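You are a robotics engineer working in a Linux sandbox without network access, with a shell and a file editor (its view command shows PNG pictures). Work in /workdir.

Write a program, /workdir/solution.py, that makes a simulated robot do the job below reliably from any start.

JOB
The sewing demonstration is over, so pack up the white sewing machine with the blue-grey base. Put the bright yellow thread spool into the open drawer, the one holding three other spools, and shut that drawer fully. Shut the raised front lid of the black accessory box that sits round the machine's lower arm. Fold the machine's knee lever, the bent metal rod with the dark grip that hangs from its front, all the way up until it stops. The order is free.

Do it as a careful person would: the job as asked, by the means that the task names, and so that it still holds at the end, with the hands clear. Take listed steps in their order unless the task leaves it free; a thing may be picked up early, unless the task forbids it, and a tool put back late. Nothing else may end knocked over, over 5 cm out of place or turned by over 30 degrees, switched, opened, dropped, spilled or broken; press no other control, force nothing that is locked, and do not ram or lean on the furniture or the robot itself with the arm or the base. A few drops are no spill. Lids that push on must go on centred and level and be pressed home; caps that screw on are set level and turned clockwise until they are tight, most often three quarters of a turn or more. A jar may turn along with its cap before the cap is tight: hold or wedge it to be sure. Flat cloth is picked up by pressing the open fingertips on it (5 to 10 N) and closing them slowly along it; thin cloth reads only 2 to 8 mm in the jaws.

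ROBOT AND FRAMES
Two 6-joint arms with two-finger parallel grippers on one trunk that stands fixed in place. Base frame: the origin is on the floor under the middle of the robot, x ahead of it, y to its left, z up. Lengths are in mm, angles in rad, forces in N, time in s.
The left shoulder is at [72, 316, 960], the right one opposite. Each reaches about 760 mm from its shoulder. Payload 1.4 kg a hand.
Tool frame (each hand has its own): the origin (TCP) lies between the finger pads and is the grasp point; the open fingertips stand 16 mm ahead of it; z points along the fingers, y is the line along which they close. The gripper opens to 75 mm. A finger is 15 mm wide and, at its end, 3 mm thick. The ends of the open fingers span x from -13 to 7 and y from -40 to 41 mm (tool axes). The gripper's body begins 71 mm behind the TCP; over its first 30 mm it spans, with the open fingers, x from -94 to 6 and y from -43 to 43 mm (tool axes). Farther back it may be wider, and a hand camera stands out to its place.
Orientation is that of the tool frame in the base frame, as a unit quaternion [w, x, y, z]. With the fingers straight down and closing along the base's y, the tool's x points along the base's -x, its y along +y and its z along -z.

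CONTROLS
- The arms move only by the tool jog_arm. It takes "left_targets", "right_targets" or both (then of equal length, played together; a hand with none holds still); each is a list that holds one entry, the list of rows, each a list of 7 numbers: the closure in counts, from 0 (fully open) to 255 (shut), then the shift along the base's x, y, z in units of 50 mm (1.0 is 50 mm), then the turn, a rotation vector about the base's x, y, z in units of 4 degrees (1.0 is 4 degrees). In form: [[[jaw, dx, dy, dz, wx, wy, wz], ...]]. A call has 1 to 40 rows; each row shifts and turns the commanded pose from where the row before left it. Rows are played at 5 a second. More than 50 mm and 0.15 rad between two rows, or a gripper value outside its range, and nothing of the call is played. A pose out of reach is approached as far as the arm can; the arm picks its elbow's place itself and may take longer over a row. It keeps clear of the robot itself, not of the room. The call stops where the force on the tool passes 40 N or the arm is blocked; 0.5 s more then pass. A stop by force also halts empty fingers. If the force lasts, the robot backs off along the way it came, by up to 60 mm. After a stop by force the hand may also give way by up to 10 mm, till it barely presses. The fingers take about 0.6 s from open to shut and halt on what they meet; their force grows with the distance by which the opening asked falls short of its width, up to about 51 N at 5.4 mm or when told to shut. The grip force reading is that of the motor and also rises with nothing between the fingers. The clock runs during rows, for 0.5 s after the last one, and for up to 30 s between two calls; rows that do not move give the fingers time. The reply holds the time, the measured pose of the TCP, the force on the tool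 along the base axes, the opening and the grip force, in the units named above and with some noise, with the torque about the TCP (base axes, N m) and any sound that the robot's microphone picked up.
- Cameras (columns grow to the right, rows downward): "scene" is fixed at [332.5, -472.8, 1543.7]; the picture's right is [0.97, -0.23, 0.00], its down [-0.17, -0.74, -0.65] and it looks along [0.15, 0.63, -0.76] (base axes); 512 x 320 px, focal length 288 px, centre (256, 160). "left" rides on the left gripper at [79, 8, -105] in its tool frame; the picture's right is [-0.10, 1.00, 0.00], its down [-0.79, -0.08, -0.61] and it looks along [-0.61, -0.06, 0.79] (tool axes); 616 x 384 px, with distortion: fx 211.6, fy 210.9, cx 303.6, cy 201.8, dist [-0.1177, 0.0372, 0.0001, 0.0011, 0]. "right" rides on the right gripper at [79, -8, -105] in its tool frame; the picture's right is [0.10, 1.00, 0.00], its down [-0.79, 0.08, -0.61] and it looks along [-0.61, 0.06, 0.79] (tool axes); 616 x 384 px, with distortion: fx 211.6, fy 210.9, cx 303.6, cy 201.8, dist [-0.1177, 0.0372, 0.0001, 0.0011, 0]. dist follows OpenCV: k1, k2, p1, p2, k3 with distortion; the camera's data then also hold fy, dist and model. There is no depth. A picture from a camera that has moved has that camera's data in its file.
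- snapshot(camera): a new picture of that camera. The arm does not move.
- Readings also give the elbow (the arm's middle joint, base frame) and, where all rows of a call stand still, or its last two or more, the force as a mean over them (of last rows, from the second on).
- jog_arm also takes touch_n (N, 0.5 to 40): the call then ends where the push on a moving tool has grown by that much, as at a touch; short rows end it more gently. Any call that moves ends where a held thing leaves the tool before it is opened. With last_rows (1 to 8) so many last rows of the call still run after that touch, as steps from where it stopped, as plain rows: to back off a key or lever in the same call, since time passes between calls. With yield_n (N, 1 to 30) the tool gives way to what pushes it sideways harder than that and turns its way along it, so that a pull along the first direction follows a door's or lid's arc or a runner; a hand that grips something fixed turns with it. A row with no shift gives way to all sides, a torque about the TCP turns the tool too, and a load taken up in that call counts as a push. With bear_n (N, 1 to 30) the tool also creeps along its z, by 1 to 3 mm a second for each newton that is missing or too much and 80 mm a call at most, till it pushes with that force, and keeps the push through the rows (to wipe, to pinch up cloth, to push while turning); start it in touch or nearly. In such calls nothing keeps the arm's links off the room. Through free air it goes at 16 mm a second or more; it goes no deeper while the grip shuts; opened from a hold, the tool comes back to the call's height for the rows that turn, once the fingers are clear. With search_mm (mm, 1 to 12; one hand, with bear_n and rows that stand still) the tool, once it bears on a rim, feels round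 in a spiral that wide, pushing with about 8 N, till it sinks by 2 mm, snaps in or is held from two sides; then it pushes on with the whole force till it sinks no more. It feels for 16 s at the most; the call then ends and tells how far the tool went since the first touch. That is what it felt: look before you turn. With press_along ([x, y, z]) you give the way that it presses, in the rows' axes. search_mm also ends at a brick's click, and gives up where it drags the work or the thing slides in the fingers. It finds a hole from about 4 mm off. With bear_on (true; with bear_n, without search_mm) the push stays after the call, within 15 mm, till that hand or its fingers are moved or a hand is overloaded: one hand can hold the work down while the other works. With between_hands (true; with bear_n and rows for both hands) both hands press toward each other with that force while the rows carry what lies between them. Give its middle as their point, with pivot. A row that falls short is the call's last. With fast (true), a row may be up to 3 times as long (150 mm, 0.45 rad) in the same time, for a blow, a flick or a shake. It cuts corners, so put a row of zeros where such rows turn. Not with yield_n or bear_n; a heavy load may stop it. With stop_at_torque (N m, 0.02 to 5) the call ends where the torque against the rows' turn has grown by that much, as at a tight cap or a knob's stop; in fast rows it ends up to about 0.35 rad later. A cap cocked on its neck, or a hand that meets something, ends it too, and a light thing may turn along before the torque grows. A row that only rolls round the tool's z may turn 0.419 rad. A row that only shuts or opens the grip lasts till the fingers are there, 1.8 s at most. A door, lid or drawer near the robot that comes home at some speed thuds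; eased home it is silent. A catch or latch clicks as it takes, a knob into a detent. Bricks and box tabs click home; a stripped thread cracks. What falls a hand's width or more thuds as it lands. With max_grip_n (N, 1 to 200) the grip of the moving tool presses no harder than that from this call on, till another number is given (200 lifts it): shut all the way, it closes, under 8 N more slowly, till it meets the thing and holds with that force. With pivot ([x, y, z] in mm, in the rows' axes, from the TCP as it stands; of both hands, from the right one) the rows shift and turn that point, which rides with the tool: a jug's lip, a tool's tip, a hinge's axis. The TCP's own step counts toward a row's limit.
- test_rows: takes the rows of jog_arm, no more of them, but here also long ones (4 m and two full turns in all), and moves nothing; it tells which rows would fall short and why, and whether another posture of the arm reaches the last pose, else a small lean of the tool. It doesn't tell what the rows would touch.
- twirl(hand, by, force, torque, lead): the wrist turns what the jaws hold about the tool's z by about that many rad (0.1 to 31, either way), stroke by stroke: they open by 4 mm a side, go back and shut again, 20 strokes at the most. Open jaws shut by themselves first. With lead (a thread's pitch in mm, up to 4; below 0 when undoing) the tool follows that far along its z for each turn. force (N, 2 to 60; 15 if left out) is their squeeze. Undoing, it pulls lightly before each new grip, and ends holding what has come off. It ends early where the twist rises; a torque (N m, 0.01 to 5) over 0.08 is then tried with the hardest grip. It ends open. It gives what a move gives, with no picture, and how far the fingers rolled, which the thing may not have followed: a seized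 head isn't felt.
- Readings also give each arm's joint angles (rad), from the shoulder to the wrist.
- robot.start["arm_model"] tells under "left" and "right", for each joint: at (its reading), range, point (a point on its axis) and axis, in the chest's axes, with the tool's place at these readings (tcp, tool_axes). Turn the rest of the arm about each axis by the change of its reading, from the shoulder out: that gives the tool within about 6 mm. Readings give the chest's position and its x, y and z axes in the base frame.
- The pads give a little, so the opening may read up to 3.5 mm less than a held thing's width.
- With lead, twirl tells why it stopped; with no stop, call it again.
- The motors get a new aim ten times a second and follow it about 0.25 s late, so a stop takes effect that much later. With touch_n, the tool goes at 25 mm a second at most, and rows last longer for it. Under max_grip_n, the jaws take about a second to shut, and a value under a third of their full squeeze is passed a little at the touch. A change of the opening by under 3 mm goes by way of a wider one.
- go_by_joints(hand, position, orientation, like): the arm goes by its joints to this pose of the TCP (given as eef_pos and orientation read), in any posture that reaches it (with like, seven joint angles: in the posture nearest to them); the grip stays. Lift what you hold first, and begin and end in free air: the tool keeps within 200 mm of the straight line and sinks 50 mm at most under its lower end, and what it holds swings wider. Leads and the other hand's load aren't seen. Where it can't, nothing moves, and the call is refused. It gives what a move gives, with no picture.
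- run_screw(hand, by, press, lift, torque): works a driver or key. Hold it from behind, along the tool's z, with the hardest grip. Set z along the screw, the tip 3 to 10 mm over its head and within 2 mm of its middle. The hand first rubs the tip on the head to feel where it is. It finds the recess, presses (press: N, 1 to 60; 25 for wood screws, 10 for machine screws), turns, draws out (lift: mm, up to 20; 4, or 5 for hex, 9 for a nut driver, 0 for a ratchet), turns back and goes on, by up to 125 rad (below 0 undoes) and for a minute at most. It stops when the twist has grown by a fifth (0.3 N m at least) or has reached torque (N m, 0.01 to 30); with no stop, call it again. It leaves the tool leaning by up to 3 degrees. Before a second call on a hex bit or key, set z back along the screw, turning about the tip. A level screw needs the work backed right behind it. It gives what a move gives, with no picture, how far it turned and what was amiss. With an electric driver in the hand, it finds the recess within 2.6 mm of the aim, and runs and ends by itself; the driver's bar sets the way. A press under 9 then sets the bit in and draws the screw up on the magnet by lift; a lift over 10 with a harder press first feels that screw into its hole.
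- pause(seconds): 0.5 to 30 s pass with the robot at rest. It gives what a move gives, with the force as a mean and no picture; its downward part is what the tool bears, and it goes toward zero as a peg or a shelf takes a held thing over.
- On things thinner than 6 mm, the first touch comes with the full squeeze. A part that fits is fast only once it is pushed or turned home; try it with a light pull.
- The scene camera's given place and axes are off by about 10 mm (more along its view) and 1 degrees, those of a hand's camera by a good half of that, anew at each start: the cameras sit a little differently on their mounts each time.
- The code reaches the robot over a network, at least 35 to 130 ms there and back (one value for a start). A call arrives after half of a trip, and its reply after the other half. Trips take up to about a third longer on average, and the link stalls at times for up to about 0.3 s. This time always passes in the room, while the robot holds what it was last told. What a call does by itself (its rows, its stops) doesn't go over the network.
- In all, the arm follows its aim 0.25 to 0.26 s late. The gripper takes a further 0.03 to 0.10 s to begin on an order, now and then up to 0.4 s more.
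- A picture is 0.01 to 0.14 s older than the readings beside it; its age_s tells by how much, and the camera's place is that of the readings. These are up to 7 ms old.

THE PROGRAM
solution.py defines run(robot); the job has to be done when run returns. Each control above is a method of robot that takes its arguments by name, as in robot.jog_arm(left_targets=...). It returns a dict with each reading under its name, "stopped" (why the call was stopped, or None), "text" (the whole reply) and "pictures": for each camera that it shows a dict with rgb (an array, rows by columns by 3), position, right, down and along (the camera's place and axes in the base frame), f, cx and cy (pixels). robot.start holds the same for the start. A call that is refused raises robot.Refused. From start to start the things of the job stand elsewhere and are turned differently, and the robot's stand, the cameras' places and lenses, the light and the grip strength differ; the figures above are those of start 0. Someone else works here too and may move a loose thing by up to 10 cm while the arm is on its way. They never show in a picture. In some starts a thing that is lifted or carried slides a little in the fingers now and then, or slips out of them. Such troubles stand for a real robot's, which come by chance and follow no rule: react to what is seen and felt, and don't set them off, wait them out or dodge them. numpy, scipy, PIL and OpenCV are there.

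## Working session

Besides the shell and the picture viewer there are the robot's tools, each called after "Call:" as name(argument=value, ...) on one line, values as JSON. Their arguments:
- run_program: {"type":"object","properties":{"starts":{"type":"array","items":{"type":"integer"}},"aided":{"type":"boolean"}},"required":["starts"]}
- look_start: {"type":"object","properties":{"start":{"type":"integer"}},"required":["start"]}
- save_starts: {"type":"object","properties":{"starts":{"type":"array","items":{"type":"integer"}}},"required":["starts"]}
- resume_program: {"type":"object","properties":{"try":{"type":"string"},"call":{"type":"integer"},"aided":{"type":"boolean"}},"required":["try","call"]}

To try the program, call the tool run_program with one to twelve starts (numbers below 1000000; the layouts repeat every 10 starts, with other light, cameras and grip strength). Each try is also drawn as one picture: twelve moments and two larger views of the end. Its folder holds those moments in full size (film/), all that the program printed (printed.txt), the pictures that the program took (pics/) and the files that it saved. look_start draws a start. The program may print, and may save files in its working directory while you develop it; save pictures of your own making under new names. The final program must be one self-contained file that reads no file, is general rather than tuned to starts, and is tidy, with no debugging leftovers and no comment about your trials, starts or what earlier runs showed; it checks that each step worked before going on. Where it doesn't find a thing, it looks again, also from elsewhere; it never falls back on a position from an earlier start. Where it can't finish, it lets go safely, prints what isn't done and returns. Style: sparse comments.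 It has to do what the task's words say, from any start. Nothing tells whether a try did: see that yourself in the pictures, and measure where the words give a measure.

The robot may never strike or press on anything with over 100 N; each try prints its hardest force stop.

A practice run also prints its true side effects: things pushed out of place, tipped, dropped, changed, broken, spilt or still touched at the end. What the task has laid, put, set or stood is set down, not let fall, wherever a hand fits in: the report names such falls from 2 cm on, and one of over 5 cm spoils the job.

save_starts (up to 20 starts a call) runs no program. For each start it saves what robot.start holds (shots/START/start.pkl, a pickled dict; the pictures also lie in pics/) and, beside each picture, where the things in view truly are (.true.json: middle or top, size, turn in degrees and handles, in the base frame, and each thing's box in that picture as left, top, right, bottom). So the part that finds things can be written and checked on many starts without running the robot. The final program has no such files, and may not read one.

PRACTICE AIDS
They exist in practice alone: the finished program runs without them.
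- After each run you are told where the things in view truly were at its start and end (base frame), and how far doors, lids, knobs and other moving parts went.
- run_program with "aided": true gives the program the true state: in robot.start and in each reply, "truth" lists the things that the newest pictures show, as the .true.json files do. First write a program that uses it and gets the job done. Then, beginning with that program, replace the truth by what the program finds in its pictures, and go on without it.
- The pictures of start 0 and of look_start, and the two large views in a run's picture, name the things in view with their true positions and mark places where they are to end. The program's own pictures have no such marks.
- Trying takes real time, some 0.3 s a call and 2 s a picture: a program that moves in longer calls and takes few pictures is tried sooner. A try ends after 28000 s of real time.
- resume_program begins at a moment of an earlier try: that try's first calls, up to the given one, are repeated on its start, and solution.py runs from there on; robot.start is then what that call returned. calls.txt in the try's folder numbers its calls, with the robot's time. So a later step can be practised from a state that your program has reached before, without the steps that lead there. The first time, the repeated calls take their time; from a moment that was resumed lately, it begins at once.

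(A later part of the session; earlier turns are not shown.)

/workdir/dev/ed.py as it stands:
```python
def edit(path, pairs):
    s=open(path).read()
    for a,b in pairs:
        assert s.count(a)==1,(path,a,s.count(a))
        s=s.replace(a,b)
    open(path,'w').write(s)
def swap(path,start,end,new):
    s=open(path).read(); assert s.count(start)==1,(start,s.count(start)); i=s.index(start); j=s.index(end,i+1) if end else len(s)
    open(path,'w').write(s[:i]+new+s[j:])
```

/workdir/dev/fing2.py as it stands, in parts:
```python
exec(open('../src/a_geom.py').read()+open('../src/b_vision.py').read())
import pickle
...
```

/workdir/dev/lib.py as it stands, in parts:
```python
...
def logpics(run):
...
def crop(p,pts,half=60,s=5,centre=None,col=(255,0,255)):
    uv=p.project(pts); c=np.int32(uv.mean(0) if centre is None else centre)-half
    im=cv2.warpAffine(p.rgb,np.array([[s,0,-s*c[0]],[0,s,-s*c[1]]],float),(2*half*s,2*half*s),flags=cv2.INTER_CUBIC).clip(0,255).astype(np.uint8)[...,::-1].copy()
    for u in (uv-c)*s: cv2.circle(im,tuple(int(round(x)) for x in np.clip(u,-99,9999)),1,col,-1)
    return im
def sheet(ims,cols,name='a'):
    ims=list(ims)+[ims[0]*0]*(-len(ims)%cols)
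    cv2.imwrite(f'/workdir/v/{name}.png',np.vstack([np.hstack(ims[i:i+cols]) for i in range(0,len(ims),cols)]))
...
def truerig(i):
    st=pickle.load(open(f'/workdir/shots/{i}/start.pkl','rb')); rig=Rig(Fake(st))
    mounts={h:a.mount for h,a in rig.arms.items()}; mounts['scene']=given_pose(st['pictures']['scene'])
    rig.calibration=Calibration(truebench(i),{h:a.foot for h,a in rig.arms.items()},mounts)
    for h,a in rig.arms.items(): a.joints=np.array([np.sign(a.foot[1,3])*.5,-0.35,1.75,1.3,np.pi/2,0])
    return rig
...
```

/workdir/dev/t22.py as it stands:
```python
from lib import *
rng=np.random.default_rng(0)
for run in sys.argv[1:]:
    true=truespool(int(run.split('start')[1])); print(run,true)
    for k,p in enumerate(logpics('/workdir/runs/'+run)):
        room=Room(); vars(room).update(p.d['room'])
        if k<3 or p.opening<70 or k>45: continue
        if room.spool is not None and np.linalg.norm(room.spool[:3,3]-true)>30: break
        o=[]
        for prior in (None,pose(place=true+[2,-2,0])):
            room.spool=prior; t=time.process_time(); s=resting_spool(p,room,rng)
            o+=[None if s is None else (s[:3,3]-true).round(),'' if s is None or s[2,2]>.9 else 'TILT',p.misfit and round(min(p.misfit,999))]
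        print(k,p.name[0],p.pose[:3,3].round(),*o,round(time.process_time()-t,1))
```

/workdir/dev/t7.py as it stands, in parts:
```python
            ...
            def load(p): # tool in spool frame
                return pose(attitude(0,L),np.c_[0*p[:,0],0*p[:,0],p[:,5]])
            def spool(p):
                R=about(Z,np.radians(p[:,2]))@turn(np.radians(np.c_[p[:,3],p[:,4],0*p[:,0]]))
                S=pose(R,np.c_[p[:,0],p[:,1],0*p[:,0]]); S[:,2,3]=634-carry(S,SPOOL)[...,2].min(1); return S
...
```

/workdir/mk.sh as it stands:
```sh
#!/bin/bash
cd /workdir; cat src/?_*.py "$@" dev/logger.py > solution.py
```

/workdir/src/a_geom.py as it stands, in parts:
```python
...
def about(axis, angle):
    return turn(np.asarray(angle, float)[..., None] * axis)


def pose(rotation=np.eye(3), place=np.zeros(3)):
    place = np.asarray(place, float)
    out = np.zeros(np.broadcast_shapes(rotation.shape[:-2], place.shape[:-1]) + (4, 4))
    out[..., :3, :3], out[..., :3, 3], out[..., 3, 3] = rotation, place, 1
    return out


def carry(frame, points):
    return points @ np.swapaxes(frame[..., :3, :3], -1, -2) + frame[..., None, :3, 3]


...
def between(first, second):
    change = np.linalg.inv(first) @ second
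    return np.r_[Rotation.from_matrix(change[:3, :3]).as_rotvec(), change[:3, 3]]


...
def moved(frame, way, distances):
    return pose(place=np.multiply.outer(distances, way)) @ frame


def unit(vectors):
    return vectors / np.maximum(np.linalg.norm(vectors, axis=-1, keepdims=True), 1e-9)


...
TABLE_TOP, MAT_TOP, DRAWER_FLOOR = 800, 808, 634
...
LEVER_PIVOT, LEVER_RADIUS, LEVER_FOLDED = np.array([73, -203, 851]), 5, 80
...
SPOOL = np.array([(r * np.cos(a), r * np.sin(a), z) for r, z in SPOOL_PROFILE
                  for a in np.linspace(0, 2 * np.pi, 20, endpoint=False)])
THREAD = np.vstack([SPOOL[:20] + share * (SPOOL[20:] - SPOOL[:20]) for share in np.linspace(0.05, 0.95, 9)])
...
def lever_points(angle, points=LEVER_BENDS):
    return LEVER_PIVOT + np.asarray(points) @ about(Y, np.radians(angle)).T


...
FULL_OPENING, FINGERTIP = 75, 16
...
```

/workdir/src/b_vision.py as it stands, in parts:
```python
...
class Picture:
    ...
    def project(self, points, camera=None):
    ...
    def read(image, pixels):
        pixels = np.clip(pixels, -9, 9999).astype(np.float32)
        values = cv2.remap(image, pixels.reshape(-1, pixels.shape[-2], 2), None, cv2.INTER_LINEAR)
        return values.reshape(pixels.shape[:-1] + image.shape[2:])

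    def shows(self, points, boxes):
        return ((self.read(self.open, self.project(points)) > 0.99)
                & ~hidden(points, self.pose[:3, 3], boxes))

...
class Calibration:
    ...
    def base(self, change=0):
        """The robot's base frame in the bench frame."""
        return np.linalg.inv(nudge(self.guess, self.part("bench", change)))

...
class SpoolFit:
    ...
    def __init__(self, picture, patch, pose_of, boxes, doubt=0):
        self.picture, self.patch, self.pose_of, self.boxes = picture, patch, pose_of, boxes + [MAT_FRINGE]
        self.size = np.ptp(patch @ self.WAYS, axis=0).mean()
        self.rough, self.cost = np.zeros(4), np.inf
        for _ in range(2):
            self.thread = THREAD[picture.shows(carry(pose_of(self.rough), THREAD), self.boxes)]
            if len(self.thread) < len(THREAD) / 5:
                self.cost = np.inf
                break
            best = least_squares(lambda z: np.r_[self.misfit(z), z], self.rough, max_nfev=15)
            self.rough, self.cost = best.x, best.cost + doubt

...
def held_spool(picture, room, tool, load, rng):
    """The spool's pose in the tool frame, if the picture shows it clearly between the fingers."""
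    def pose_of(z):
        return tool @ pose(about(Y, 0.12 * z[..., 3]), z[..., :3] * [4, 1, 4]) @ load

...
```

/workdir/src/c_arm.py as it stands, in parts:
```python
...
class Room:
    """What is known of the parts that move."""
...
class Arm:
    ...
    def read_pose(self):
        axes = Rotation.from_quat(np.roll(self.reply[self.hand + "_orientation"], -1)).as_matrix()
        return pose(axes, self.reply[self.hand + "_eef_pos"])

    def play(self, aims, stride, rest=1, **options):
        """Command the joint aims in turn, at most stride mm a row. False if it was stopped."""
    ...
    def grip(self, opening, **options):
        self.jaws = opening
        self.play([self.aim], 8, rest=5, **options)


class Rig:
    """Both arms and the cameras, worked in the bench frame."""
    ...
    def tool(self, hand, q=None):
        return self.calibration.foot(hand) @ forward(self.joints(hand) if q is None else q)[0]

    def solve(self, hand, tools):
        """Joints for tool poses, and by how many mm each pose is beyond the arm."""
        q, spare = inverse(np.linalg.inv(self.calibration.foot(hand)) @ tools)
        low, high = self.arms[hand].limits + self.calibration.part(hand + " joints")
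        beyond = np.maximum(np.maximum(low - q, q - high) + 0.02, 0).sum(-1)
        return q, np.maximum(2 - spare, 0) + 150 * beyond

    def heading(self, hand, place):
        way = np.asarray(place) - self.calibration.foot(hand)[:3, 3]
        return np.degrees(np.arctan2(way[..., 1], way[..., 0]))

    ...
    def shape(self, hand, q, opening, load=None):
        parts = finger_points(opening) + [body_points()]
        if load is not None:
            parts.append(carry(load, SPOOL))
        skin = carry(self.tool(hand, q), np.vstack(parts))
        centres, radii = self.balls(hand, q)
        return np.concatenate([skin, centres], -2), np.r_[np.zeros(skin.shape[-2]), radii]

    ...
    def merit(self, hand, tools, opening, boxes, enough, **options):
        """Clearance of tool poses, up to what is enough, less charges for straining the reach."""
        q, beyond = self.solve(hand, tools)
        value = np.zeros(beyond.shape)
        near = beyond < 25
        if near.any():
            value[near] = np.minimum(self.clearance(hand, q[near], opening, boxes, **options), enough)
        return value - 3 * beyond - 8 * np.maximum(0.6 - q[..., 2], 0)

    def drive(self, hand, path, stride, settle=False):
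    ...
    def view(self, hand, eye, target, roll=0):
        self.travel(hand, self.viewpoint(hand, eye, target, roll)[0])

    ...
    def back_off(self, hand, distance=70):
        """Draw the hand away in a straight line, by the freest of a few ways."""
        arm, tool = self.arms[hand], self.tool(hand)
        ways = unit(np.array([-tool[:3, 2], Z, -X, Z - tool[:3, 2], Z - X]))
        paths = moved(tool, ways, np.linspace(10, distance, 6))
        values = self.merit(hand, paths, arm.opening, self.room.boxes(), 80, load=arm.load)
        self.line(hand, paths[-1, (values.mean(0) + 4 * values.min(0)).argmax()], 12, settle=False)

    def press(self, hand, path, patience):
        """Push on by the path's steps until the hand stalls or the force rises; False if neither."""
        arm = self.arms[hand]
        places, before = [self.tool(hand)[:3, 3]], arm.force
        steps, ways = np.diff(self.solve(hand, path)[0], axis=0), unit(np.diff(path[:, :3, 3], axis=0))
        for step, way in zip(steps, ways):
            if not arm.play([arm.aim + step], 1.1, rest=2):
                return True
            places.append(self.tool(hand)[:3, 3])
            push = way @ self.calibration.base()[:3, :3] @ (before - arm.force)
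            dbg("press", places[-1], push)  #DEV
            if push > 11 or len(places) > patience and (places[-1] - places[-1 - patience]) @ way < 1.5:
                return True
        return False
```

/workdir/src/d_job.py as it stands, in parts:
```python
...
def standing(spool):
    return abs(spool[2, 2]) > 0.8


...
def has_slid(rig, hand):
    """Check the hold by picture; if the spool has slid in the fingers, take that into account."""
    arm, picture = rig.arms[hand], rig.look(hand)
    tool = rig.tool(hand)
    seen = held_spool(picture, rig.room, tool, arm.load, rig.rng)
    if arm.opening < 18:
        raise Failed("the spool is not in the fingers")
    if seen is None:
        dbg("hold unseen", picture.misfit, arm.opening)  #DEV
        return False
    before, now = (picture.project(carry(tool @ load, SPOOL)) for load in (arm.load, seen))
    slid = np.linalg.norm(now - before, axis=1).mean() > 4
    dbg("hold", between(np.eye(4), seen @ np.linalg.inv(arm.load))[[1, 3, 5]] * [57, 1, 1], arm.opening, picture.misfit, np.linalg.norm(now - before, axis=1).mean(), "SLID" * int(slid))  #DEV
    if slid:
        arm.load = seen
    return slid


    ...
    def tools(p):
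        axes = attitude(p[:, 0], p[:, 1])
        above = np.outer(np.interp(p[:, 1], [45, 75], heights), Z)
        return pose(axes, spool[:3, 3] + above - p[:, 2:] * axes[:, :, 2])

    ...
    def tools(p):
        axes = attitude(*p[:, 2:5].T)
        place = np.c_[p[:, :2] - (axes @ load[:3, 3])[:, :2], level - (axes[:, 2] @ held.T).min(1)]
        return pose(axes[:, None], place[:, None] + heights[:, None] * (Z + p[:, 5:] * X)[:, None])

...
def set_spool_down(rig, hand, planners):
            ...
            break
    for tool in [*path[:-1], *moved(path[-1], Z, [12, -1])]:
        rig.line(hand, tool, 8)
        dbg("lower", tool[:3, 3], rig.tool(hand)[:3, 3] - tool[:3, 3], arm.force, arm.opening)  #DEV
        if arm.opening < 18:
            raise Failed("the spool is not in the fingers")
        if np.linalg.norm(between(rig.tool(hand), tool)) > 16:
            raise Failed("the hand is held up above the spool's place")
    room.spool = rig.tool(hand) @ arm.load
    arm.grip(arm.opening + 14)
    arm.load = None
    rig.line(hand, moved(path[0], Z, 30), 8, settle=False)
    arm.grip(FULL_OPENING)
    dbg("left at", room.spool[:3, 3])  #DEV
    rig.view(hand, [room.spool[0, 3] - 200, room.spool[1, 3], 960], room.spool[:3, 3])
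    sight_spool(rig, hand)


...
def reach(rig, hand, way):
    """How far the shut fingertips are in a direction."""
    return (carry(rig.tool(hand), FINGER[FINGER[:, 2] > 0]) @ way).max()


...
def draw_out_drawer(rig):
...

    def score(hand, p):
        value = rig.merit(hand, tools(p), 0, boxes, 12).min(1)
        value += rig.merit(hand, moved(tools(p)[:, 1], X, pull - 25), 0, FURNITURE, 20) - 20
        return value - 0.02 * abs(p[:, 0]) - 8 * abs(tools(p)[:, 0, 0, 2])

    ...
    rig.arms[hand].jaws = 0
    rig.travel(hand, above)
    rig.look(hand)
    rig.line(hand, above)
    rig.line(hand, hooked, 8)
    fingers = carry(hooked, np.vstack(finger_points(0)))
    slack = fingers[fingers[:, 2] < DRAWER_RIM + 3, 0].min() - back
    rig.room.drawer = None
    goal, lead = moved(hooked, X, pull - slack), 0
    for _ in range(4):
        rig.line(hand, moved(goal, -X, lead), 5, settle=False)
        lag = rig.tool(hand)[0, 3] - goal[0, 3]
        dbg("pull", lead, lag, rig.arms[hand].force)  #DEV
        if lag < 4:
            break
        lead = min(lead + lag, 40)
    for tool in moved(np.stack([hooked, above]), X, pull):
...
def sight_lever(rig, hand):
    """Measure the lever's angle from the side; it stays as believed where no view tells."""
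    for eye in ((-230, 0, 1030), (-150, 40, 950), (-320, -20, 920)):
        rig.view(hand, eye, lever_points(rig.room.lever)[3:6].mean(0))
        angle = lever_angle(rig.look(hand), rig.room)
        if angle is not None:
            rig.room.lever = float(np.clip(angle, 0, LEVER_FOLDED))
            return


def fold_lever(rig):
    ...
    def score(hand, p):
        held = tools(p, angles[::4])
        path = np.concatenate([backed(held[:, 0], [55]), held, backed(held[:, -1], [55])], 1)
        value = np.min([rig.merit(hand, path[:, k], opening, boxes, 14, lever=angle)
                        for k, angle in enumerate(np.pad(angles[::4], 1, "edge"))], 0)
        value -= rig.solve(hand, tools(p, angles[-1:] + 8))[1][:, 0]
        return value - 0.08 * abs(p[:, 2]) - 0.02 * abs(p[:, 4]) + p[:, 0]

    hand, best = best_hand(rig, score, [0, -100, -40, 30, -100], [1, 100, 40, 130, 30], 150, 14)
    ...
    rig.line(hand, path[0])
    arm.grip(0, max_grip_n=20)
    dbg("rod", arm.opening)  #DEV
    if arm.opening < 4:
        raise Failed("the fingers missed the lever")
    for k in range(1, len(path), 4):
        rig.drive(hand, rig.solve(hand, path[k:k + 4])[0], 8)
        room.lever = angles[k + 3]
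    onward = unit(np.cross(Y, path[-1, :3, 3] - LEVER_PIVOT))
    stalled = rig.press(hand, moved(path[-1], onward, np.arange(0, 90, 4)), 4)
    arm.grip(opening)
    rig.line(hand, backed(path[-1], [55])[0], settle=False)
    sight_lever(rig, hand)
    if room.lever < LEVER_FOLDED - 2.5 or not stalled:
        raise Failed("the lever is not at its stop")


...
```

```bash
cd /workdir/dev && cat > t29.py <<'E'
from lib import *
import os
rng=np.random.default_rng(0)
ims=[]
for run in sys.argv[1:]:
    P=logpics('/workdir/runs/'+run); load=None
    for k,p in enumerate(P):
        if p.name=='scene': continue
        room=Room(); vars(room).update(p.d['room']); tool=p.pose@np.linalg.inv(p.d['mount'])
        if p.opening>70 and room.spool is not None: load=np.linalg.solve(tool,room.spool); load[1,3]=0; first=True
        if 24<p.opening<40 and load is not None:
            seen=held_spool(p,room,tool,load,rng)
            if seen is None: print(run,k,'unseen',p.misfit); continue
            a,b=(p.project(carry(tool@l,SPOOL)) for l in (load,seen)); d=np.linalg.norm(a-b,axis=1).mean()
            o=[]
            for wrong in (pose(place=[8,0,0]),pose(place=[-8,0,0]),pose(place=[0,0,-8]),pose(about(Y,.25)),pose(about(Y,-.25))):
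                s2=held_spool(p,room,tool,wrong@seen,rng)
                o.append('none' if s2 is None else '%.1f'%np.linalg.norm(carry(s2,SPOOL)-carry(seen,SPOOL),axis=1).mean())
            print(run,k,'first' if first else '     ',between(np.eye(4), seen @ np.linalg.inv(load))[[1, 3, 5]] * [57, 1, 1],'px %.1f'%d,'| recover',*o)
            ims.append(crop(p,carry(tool@seen,SPOOL),70,2))
            if first: load=seen
            first=False
sheet(ims,6)
E
R="008_start2 008_start4 008_start5 011_start4 011_start5 012_start2 012_start3 012_start5"; python3 t29.py $R; python3 t22.py 012_start5 012_start3 011_start4 > /tmp/t22_old.txt
python3 - <<'E'
exec(open('ed.py').read())
edit('../src/b_vision.py',[("""            self.thread = THREAD[picture.shows(carry(pose_of(self.rough), THREAD), self.boxes)]
""","""            points = carry(pose_of(self.rough), THREAD)
            lit = picture.read(picture.rgb, picture.project(points))[:, 1] > 45
            self.thread = THREAD[picture.shows(points, self.boxes) & lit]
""")])
E
echo; python3 t29.py $R;  python3 t22.py 012_start5 012_start3 011_start4 > /tmp/t22_new.txt; diff -y -W 200 /tmp/t22_old.txt /tmp/t22_new.txt | sed 's/  */ /g;s/\t\t*/ /g'
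```

```text
008_start2 16 first [-7.3 -2.4 -3.4] px 6.9 | recover 0.2 0.1 0.3 0.6 0.1
008_start2 17       [-0.4 -0.5  1.2] px 0.8 | recover 1.1 2.0 3.9 1.8 1.6
008_start2 18       [ 3.3  2.  -4.2] px 3.2 | recover 9.3 0.6 9.6 13.4 1.9
008_start2 19 unseen 63.684241196731946
008_start2 20 unseen 48.61189983766461
008_start2 25 first [-5.6 -3.9 11.7] px 5.2 | recover 1.4 0.5 1.4 0.7 1.3
008_start2 26       [-2.4  0.3  1.3] px 1.0 | recover 0.2 1.3 1.3 1.3 0.5
008_start2 27       [-0.4 -0.5  0.6] px 0.6 | recover 1.3 0.6 0.6 0.5 1.3
008_start2 28       [ 0.3 -0.4  0.5] px 0.1 | recover 0.3 1.6 1.5 1.6 1.6
008_start2 29       [ 0.9 -4.   2.3] px 2.5 | recover 4.3 none 23.6 1.0 22.9
008_start4 11 first [-2.1  3.6  2.1] px 6.5 | recover 2.1 0.8 3.5 0.4 2.1
008_start4 12       [-1.1 -0.4  2.6] px 1.5 | recover 0.5 1.5 0.5 1.8 0.1
008_start4 13       [-1.1 -1.   3.4] px 1.8 | recover 0.1 1.7 0.5 1.7 0.2
008_start4 14       [ 2.1 -2.6  5. ] px 1.4 | recover 0.3 0.8 0.2 0.4 0.2
008_start4 15       [ 2.4 -2.2  4.6] px 1.4 | recover 0.1 0.2 1.6 0.3 0.2
008_start5 11 first [ 1.8 -8.3 -7.3] px 19.7 | recover 3.5 5.0 2.5 6.3 4.7
008_start5 12 unseen 50.7308505314348
008_start5 17 first [ 0.8 -4.2 -0.8] px 6.9 | recover 0.2 0.3 2.1 0.3 2.1
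008_start5 18       [-4.3  0.9 -2.2] px 1.8 | recover 0.3 0.1 2.6 2.4 2.0
008_start5 23 first [ -0.6 -12.5  -4.5] px 23.1 | recover 0.2 0.0 2.0 0.8 3.8
008_start5 24       [-2.   0.  -0.2] px 1.0 | recover 3.1 2.8 4.1 1.4 4.3
008_start5 25       [-1.1  0.1 -0.1] px 0.4 | recover 0.3 0.2 3.6 0.8 3.4
008_start5 26       [-7.5  0.9 -2.7] px 3.4 | recover 2.4 0.6 3.6 2.6 3.4
008_start5 27 unseen 42.67849606699191
008_start5 28       [ 0.2 -0.2  0.2] px 0.1 | recover 0.2 0.2 2.4 0.2 5.1
008_start5 33 first [ 0.1 -4.  -1.7] px 7.7 | recover 0.5 0.2 0.9 0.7 1.5
008_start5 34       [-1.8  0.3 -1. ] px 0.8 | recover 0.8 0.2 0.9 1.0 0.8
008_start5 35       [-2.5  0.6 -1.5] px 1.1 | recover 0.1 0.3 0.4 0.9 0.3
008_start5 36       [-0.2 -0.1 -0.1] px 0.5 | recover 0.5 0.6 1.4 1.2 1.7
008_start5 37       [-3.6 -4.4  3.2] px 5.9 | recover 1.4 none none 6.2 20.6
011_start4 17 first [-3.3  0.9 -3.5] px 2.8 | recover 3.1 0.5 3.5 1.4 3.3
011_start4 18       [-7.   1.9  1.3] px 4.1 | recover 1.2 1.2 2.3 1.9 1.5
011_start4 19       [-4.5  0.4  2.4] px 3.0 | recover 0.9 1.9 1.9 2.1 2.5
011_start5 37 first [ 4.5 -1.  -7.6] px 11.0 | recover 5.4 1.7 2.0 3.6 7.0
011_start5 38       [-3.2  1.  -1.4] px 3.3 | recover 2.5 3.1 2.6 4.5 3.6
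011_start5 39       [-3.  -1.7  0.7] px 1.9 | recover 0.4 0.1 0.1 0.4 0.5
011_start5 44 first [ 0.4 10.7  2.7] px 18.4 | recover 1.9 0.5 2.0 1.1 2.0
011_start5 45       [ 0.2 -0.3  0.6] px 0.5 | recover 0.1 0.5 0.8 0.9 2.2
012_start2 13 first [-1.1  0.6 -5.9] px 4.6 | recover 0.9 1.4 1.2 1.4 5.6
012_start2 14       [-5.6 -2.7  7.9] px 4.1 | recover 0.6 2.7 0.6 3.0 1.4
012_start3 13 first [-3.1 -0.2 -2.6] px 3.2 | recover 0.1 0.2 0.2 0.2 0.1
012_start3 14       [-5.5  0.3  0.8] px 2.5 | recover 1.1 0.4 3.2 0.2 3.5
012_start5 13 first [ 3.8 -6.1 -2.1] px 12.1 | recover 3.9 6.9 2.5 5.9 4.9
012_start5 14       [ 6.3 -7.8 11.5] px 7.3 | recover 5.5 7.8 7.5 8.5 3.0
012_start5 15 unseen 32.45229862284645
012_start5 16 unseen 34.122978576926506
012_start5 20 first [ -5.7 -13.6  -9.9] px 31.0 | recover 0.2 0.3 0.3 0.3 5.0
012_start5 21       [-1.6 -0.  -0.8] px 1.1 | recover 0.1 0.3 0.3 0.6 4.0

008_start2 16 first [-6.8 -2.4 -3.3] px 6.8 | recover 0.5 0.8 0.3 2.6 0.4
008_start2 17       [-0.7 -1.1  1.9] px 1.6 | recover 1.8 0.3 1.5 1.9 1.6
008_start2 18       [ 2.6  1.8 -4.2] px 3.2 | recover 10.0 0.8 9.8 9.3 2.4
008_start2 19 unseen 62.256879634909694
008_start2 20 unseen 44.356690316651544
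008_start2 25 first [-5.6 -3.8 11.5] px 5.2 | recover 0.4 0.9 0.7 0.5 1.5
008_start2 26       [ 0.1 -0.9  1.3] px 0.5 | recover 1.4 0.3 0.5 0.1 0.5
008_start2 27       [-0.4 -0.5  0.7] px 0.7 | recover 1.2 0.8 0.3 0.5 1.3
008_start2 28       [ 0.1 -0.4  0.6] px 0.1 | recover 0.2 1.6 0.1 0.4 1.4
008_start2 29       [-9.4 -2.2  0.7] px 6.1 | recover 6.2 none 19.1 6.4 18.9
008_start4 11 first [-4.5  4.8 -1.1] px 5.2 | recover 2.1 2.4 1.5 2.0 3.5
008_start4 12       [ 1.1 -2.   6.2] px 2.7 | recover 0.1 1.7 0.2 1.6 0.1
008_start4 13       [ 1.2 -2.   6.3] px 2.7 | recover 0.2 2.2 0.5 1.9 0.1
008_start4 14       [ 1.6 -2.3  6.9] px 2.9 | recover 0.1 2.1 1.6 1.9 0.4
008_start4 15       [ 4.5 -3.1  7.5] px 2.7 | recover 0.2 0.7 0.2 0.6 0.3
008_start5 11 unseen inf
008_start5 12 unseen 36.408870896016765
008_start5 17 first [-0.4 -3.9 -1.6] px 7.4 | recover 0.4 0.7 1.5 2.5 1.5
008_start5 18       [-0.1  0.1 -0.2] px 0.1 | recover 0.5 0.3 1.4 1.3 1.5
008_start5 23 first [ -0.6 -12.5  -4.4] px 23.1 | recover 0.3 0.3 0.3 0.8 3.8
008_start5 24       [-1.9  0.1 -0.3] px 1.1 | recover 0.4 0.4 2.9 0.8 2.8
008_start5 25       [-1.1  0.2 -0.2] px 0.5 | recover 0.3 0.2 3.3 0.7 3.4
008_start5 26       [-3.5  0.3 -1.1] px 2.2 | recover 3.5 0.7 2.6 1.3 2.3
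008_start5 27 unseen inf
008_start5 28       [-0.3 -0.1  0. ] px 0.3 | recover 0.3 0.2 0.2 0.7 5.0
008_start5 33 first [-0.9 -3.8 -2.3] px 8.1 | recover 0.2 0.6 0.8 1.9 1.2
008_start5 34       [-1.3  0.3 -1. ] px 0.7 | recover 0.4 0.4 0.5 1.0 0.6
008_start5 35       [-1.5  0.4 -0.9] px 0.6 | recover 0.2 0.4 0.4 1.0 0.3
008_start5 36       [ 0.8 -0.2  0.3] px 0.5 | recover 0.6 0.3 1.2 0.8 1.6
008_start5 37       [-3.6 -6.8 -6.6] px 17.2 | recover 3.3 none 7.9 12.6 11.6
011_start4 17 first [-3.5  1.1 -3.8] px 2.8 | recover 2.8 2.4 3.7 5.9 2.2
011_start4 18       [ 0.2 -1.4  4.4] px 2.1 | recover 1.1 1.4 0.1 1.4 1.0
011_start4 19       [-0.6 -1.   3.8] px 2.0 | recover 0.1 0.4 0.1 0.3 1.2
011_start5 37 first [ 6.4  0.2 -8.2] px 10.5 | recover 4.2 0.1 4.3 0.6 8.0
011_start5 38       [-7.3 -2.7  0.2] px 4.3 | recover 3.1 2.7 3.1 0.2 3.0
011_start5 39       [-4.8 -3.   1.1] px 3.5 | recover 3.9 0.9 0.2 0.6 4.8
011_start5 44 first [ 0.9 10.6  2.8] px 18.5 | recover 0.7 0.1 1.2 1.0 2.3
011_start5 45       [-0.  -0.2  0.5] px 0.4 | recover 0.1 0.3 0.9 0.5 2.3
012_start2 13 first [-1.2  1.1 -6.6] px 4.6 | recover 0.2 0.3 0.3 0.5 0.6
012_start2 14       [ 0.5 -2.7  6.6] px 2.7 | recover 0.4 3.8 0.1 1.2 0.5
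012_start3 13 first [-2.8 -0.2 -2.7] px 3.2 | recover 0.1 0.4 0.2 0.2 0.3
012_start3 14       [-1.   0.1 -0.8] px 0.8 | recover 1.2 0.1 1.3 0.1 1.4
012_start5 13 first [ 1.1 -7.2 -1.5] px 12.8 | recover 0.7 7.6 1.3 4.1 5.1
012_start5 14       [-2.1 -6.7  5.3] px 5.1 | recover 1.7 1.7 1.6 3.2 1.5
012_start5 15 unseen 30.158896058657614
012_start5 16       [-2.6 -6.5  5. ] px 5.3 | recover 0.3 0.8 0.4 7.1 11.5
012_start5 20 first [ -5.4 -13.7  -9.7] px 31.0 | recover 0.5 0.5 0.5 0.3 5.0
012_start5 21       [-1.9  0.  -0.9] px 1.2 | recover 0.3 0.2 0.6 0.4 4.0
012_start5 [ 33. 231. 833.] 012_start5 [ 33. 231. 833.]
3 r [-278. -184. 1061.] [ 1. 1. -0.] 2 [0. 0. 0.] -3 0.3 3 r [-278. -184. 1061.] [ 1. 1. -0.] 2 [0. 0. 0.] -3 0.3
4 r [-212. -46. 1081.] [ 1. 0. -0.] 3 [ 1. -0. 0.] -1 0.3  | 4 r [-212. -46. 1081.] [ 1. 0. -0.] 3 [ 1. -0. 0.] -1 0.4
5 r [-318. -48. 954.] [-3. -1. 1.] 1 [-1. 1. 0.] -3 0.4  | 5 r [-318. -48. 954.] [-3. -1. 1.] 1 [-1. 0. 0.] -3 0.4
6 r [-217. -100. 985.] None None None None 0.0 6 r [-217. -100. 985.] None None None None 0.0
10 r [-123. 151. 808.] [-1. -1. -1.] 1 [-1. -1. -1.] -4 0.4 10 r [-123. 151. 808.] [-1. -1. -1.] 1 [-1. -1. -1.] -4 0.4
11 r [-91. 165. 800.] [-0. -3. 0.] 1 [ 0. -2. 1.] -4 0.4  | 11 r [-91. 165. 800.] [ 0. -2. 0.] 1 [ 0. -2. 1.] -4 0.4
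12 r [-60. 177. 795.] [ 1. -4. 0.] 1 [-0. -4. -0.] -4 1.0  | 12 r [-60. 177. 795.] [ 0. -4. -0.] 1 [ 0. -4. -1.] -4 1.1
012_start3 [ 35.9 183.2 833. ] 012_start3 [ 35.9 183.2 833. ]
3 l [-303. 158. 1066.] [ 1. 1. -0.] 2 [ 1. 0. -0.] -3 0.3  | 3 l [-303. 158. 1066.] [ 1. 1. -0.] 2 [ 1. 1. -0.] -3 0.4
4 l [-199. 116. 1051.] None None None None 0.0 4 l [-199. 116. 1051.] None None None None 0.0
5 l [-335. 26. 965.] None None None None 0.0 5 l [-335. 26. 965.] None None None None 0.0
6 l [-184. 82. 1022.] [1. 0. 1.] 6 [0. 0. 1.] 2 0.3  | 6 l [-184. 82. 1022.] [1. 0. 0.] 6 [1. 0. 0.] 2 0.4
10 l [-73. 310. 947.] [ 1. -1. 1.] 7 [ 1. -1. 1.] 2 0.4  | 10 l [-73. 310. 947.] [ 1. -1. 1.] 6 [ 1. -1. 1.] 1 0.4
11 l [-59. 296. 918.] [ 1. -1. 1.] 3 [ 1. -1. 1.] -3 0.4  | 11 l [-59. 296. 918.] [ 1. -1. 1.] 0 [ 1. -1. 1.] -4 0.4
12 l [-43. 280. 891.] [ 1. -1. 1.] 3 [ 1. -1. 1.] -3 0.4  | 12 l [-43. 280. 891.] [ 1. -1. 1.] 0 [ 1. -1. 1.] -4 0.5
011_start4 [ 15.2 67.7 833. ] 011_start4 [ 15.2 67.7 833. ]
3 l [-296. 173. 1065.] [ 0. -0. 0.] 7 [ 1. -1. -0.] 2 0.4  | 3 l [-296. 173. 1065.] [ 0. -1. 0.] 7 [ 1. -1. -0.] 2 0.4
4 l [-190. 142. 1039.] [-0. -0. 1.] 5 [-0. -0. 1.] 1 0.7  | 4 l [-190. 142. 1039.] [-1. -0. 1.] 5 [-0. -0. 1.] 1 0.7
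5 l [-316. 60. 957.] [-1. -0. 1.] 8 [ 0. -0. 0.] 5 0.4  | 5 l [-316. 60. 957.] [-1. -0. 1.] 8 [-0. -0. 0.] 5 0.4
6 l [-172. 112. 1015.] [-2. -0. 2.] 24 [-1. -1. 2.] 21 0.4  | 6 l [-172. 112. 1015.] [-2. -0. 2.] 25 [-1. -0. 2.] 21 0.4
13 s [-314. -467. 1572.] [-1. 0. 0.] 4 [-1. 0. 1.] 1 0.4  | 13 s [-314. -467. 1572.] [-1. 0. 0.] 4 [-1. 0. 0.] 1 0.4
14 l [-132. 86. 958.] [-1. 0. 1.] 8 [-1. 0. 1.] 5 0.4  | 14 l [-132. 86. 958.] [-1. 0. 2.] 8 [-1. 0. 1.] 5 0.4
15 l [-115. 87. 928.] [-1. 0. 1.] 4 [-1. 0. 1.] 1 0.4  | 15 l [-115. 87. 928.] [-1. 0. 1.] 4 [-0. 0. 1.] 2 0.4
16 l [-95. 85. 897.] [-1. -1. 1.] 3 [-1. -1. 1.] 0 0.5  | 16 l [-95. 85. 897.] [-1. -1. 1.] 3 [-1. -1. 1.] 0 0.4
```

```bash
cd /workdir/dev && python3 - <<'E'
import cv2,numpy as np
im=cv2.imread('../v/a.png'); n=280
T=[im[r*n:(r+1)*n,c*n:(c+1)*n] for r in range(im.shape[0]//n) for c in range(6)]
sel=[2,7,24,25,26,28,29,33,34,37,38,39]
T=[(255*(T[k][::-1,::-1]/255.)**.7).astype(np.uint8) for k in sel]
cv2.imwrite('../v/b.png',np.vstack([np.hstack(T[:6]),np.hstack(T[6:])]))
E
```

```text
(no output)
```

View /workdir/v/b.png

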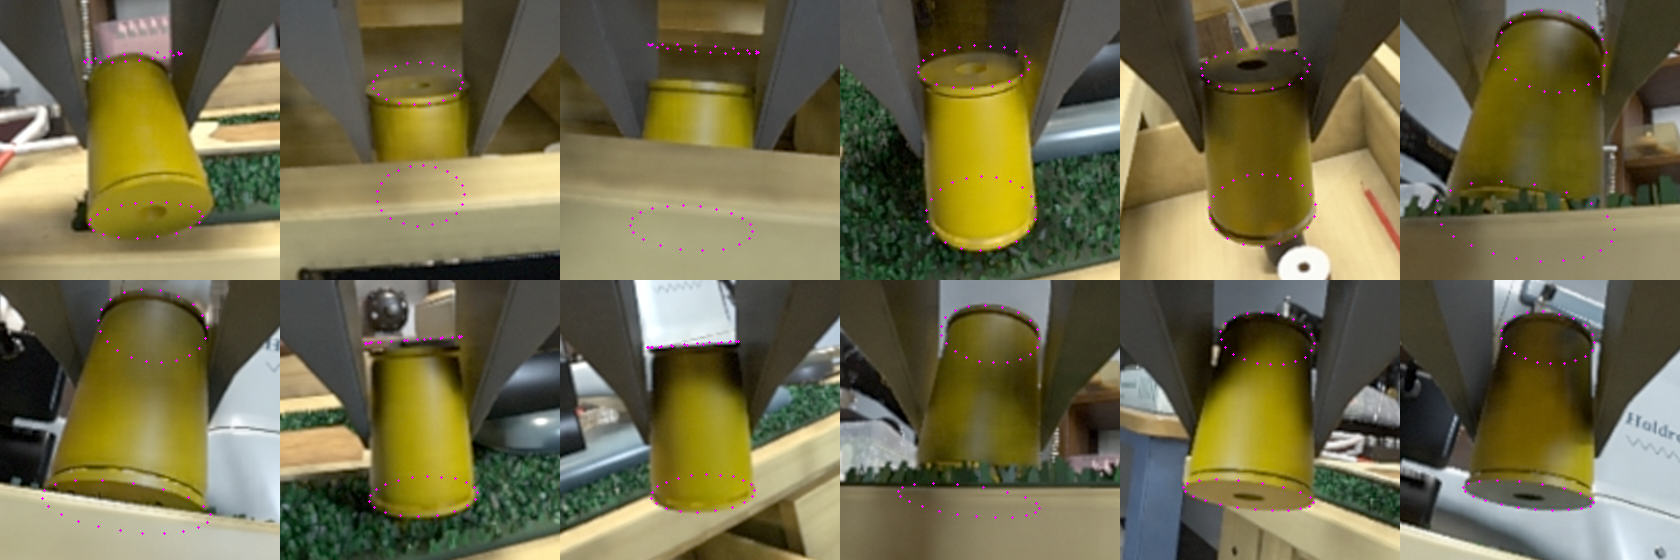

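```bash
cd /workdir && for r in runs/01[12]*; do echo $r $(./d.sh ${r#runs/} | grep "pull\|drawer shift" | head -5 | cut -d' ' -f2-4 | tr '\n' '|'); done
cd dev && python3 - <<'E'
exec(open('ed.py').read())
edit('../src/c_arm.py',[
("""        return value - 3 * beyond - 8 * np.maximum(0.6 - q[..., 2], 0)
""","""        return value - self.strain(hand, tools)
"""),
("""    def heading(self, hand, place):
""","""    def strain(self, hand, tools):
        \"\"\"A charge for poses that are beyond the arm or stretch it nearly straight.\"\"\"
        q, beyond = self.solve(hand, tools)
        return 3 * beyond + 8 * np.maximum(0.6 - q[..., 2], 0)

    def heading(self, hand, place):
"""),
('''"""Clearance of tool poses, up to what is enough, less charges for straining the reach."""''','''"""Clearance of tool poses, up to what is enough, less the strain."""'''),
])
swap('../src/c_arm.py',"    def press(self",None,'''    def press(self, hand, path, patience, lead=0):
        """Push on by the path's steps until the force rises or the hand stalls; False if neither.

        Stalled is standing still for so many steps, with the command ahead by at least the lead.
        """
        arm = self.arms[hand]
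        places, before = [self.tool(hand)[:3, 3]], arm.force
        steps, ways = np.diff(self.solve(hand, path)[0], axis=0), unit(np.diff(path[:, :3, 3], axis=0))
        for step, way in zip(steps, ways):
            if not arm.play([arm.aim + step], 1.1, rest=2):
                return bool(arm.reply["stopped"])
            places.append(self.tool(hand)[:3, 3])
            still = len(places) > patience and (places[-1] - places[-1 - patience]) @ way < 1.5
            way = way @ self.calibration.base()[:3, :3]
            push, ahead = way @ (before - arm.force), way @ (arm.command - arm.read_pose())[:3, 3]
            dbg("press", places[-1], push, ahead)  #DEV
            if push > 11 or still and ahead >= lead:
                return True
        return False
''')
edit('../src/d_job.py',[
("axis=1).mean() > 4\n","axis=1).mean() > 5\n"),
("""    room.spool = rig.tool(hand) @ arm.load
""","""    spool = rig.tool(hand) @ arm.load
    room.spool = pose(place=spool[:3, 3]) if standing(spool) else spool
"""),
("""    arm.grip(FULL_OPENING)
    dbg("left""","""    arm.grip(FULL_OPENING)
    rig.back_off(hand, 50)
    dbg("left"""),
("""        rig.view(hand, eye, lever_points(rig.room.lever)[3:6].mean(0))
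""","""        rig.view(hand, eye, (lever_points(rig.room.lever)[4] + (20, -60, TABLE_TOP)) / 2)
"""),
("""        value -= rig.solve(hand, tools(p, angles[-1:] + 8))[1][:, 0]
        return value - 0.08 * abs(p[:, 2]) - 0.02 * abs(p[:, 4]) + p[:, 0]
""","""        value -= 2 * rig.strain(hand, pose(place=40 * onward(held[:, -1])) @ held[:, -1])
        return value - 0.08 * abs(p[:, 2]) - 0.02 * abs(p[:, 4]) + 3 * p[:, 0]
"""),
("""    def score(hand, p):
        held = tools(p, angles[::4])
""","""    def onward(held):
        return unit(np.cross(Y, held[..., :3, 3] - LEVER_PIVOT))

    def score(hand, p):
        held = tools(p, angles[::4])
"""),
("""    onward = unit(np.cross(Y, path[-1, :3, 3] - LEVER_PIVOT))
    stalled = rig.press(hand, moved(path[-1], onward, np.arange(0, 90, 4)), 4)
""","""    stalled = rig.press(hand, moved(path[-1], onward(path[-1]), np.arange(0, 90, 4)), 4, lead=22)
"""),
("LEVER_FOLDED - 2.5 or","LEVER_FOLDED - 1.5 or"),
("goal, lead = moved(hooked, X, pull - slack), 0","goal, lead = moved(hooked, X, pull - slack - 6), 0"),
])
E
cat > t30.py <<'E'
from lib import *
class Stop(Exception): pass
def eng(s,h): raise Stop
Rig.engage=eng; Rig.park_both=lambda s:0
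import inspect
def dbg(*a):
    if a[0]!='hand': return
    f=inspect.currentframe().f_back.f_back.f_locals; rig=f['rig']
    for h,(p,v) in a[2].items():
        if v<-20: continue
        T=f['tools'](p[None],f['angles'])[0]; T=np.concatenate([T[::4],moved(T[-1],f['onward'](T[-1]),[40])])
        print('  ','*' if h==a[1] else ' ',h,p,round(v,1),'elbow',np.degrees(rig.solve(h,T)[0][:,2]).round())
for i in range(10):
    rig=truerig(i); rig.room.drawer=150; rig.room.lid=0; print(i)
    try: fold_lever(rig)
    except (Stop,Failed): pass
E
python3 t30.py
```

```text
runs/011_start2 drawer shift -79.0|drawer shift -85.0|drawer shift -87.0|drawer shift -50.0|drawer shift -87.0|
runs/011_start4 drawer shift -90.0|drawer shift -91.0|drawer shift -91.0|drawer shift 152.0|
runs/011_start5 drawer shift -74.0|drawer shift -84.0|drawer shift -88.0|drawer shift 152.0|
runs/012_start2 pull 0 23.21|pull 23.21 2.35|drawer shift -96.0|drawer shift 151.0|
runs/012_start3 pull 0 14.86|pull 14.86 -1.00|drawer shift -105.0|drawer shift 152.0|
runs/012_start5 pull 0 27.01|pull 27.01 1.76|drawer shift -91.0|drawer shift 151.0|
0
hand left {'left': (array([  0.9, -98.6,  -0. ,  67.4,   2.4]), np.float64(16.744089611090725)), 'right': (array([  0.9,  -3.5, -32.9,  74.4,  30. ]), np.float64(13.337085804139004))}
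1
hand right {'left': (array([  1. , -56.1, -29.5,  93.3,  30. ]), np.float64(-1211.4274514237088)), 'right': (array([  1. , -51.6,   0. ,  84.6,   3.8]), np.float64(16.90126523016461))}
2
hand right {'left': (array([  0.6, -66.9, -21.3,  82.8,  30. ]), np.float64(0.2741611246702451)), 'right': (array([  0.9, -16.1,  -0.2,  69.4,  30. ]), np.float64(16.159997233979567))}
3
hand left {'left': (array([  0.5, -91.4,  -0.1,  79.5,  13. ]), np.float64(15.150259089392597)), 'right': (array([  0.8, -32.3, -12.5,  78. ,  30. ]), np.float64(14.713147231141447))}
4
hand right {'left': (array([  0.3, -84.3, -11.8,  86. ,  30. ]), np.float64(-10.172274513455594)), 'right': (array([  1. , -36.3,  -0.2,  71.3,  20.7]), np.float64(16.566976983581952))}
5
hand right {'left': (array([  1. , -56. , -30. ,  93.5,  30. ]), np.float64(-1212.234207195129)), 'right': (array([  1. , -52.5,  -0.3,  84.8,   4.2]), np.float64(16.892199147579))}
6
hand left {'left': (array([  0.8, -92.2,  -0. ,  67.9,  -0. ]), np.float64(16.286476226769217)), 'right': (array([  0.8, -10. , -39.6,  86.5,  30. ]), np.float64(2.74195347325542))}
7
hand right {'left': (array([  1. , -56.2, -29.7,  93.4,  30. ]), np.float64(-1211.7375482924188)), 'right': (array([  1. , -54.2,  -0.1,  84. ,   5.7]), np.float64(16.87626942412305))}
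8
hand right {'left': (array([  1. , -54.9, -31. ,  93.3,  30. ]), np.float64(-1209.903501198055)), 'right': (array([  1. , -55.5,   0. ,  84.6,   6.5]), np.float64(16.870657155506343))}
9
hand right {'left': (array([  0.6, -67.5, -20.7,  82.1,  30. ]), np.float64(0.0788455324718429)), 'right': (array([  1. , -11.7,   0.4,  69.6,  25.4]), np.float64(16.458992164365156))}
```

```bash
cd /workdir && ./mk.sh && python3 -c "import ast;ast.parse(open('solution.py').read())"
```

```text
(no output)
```

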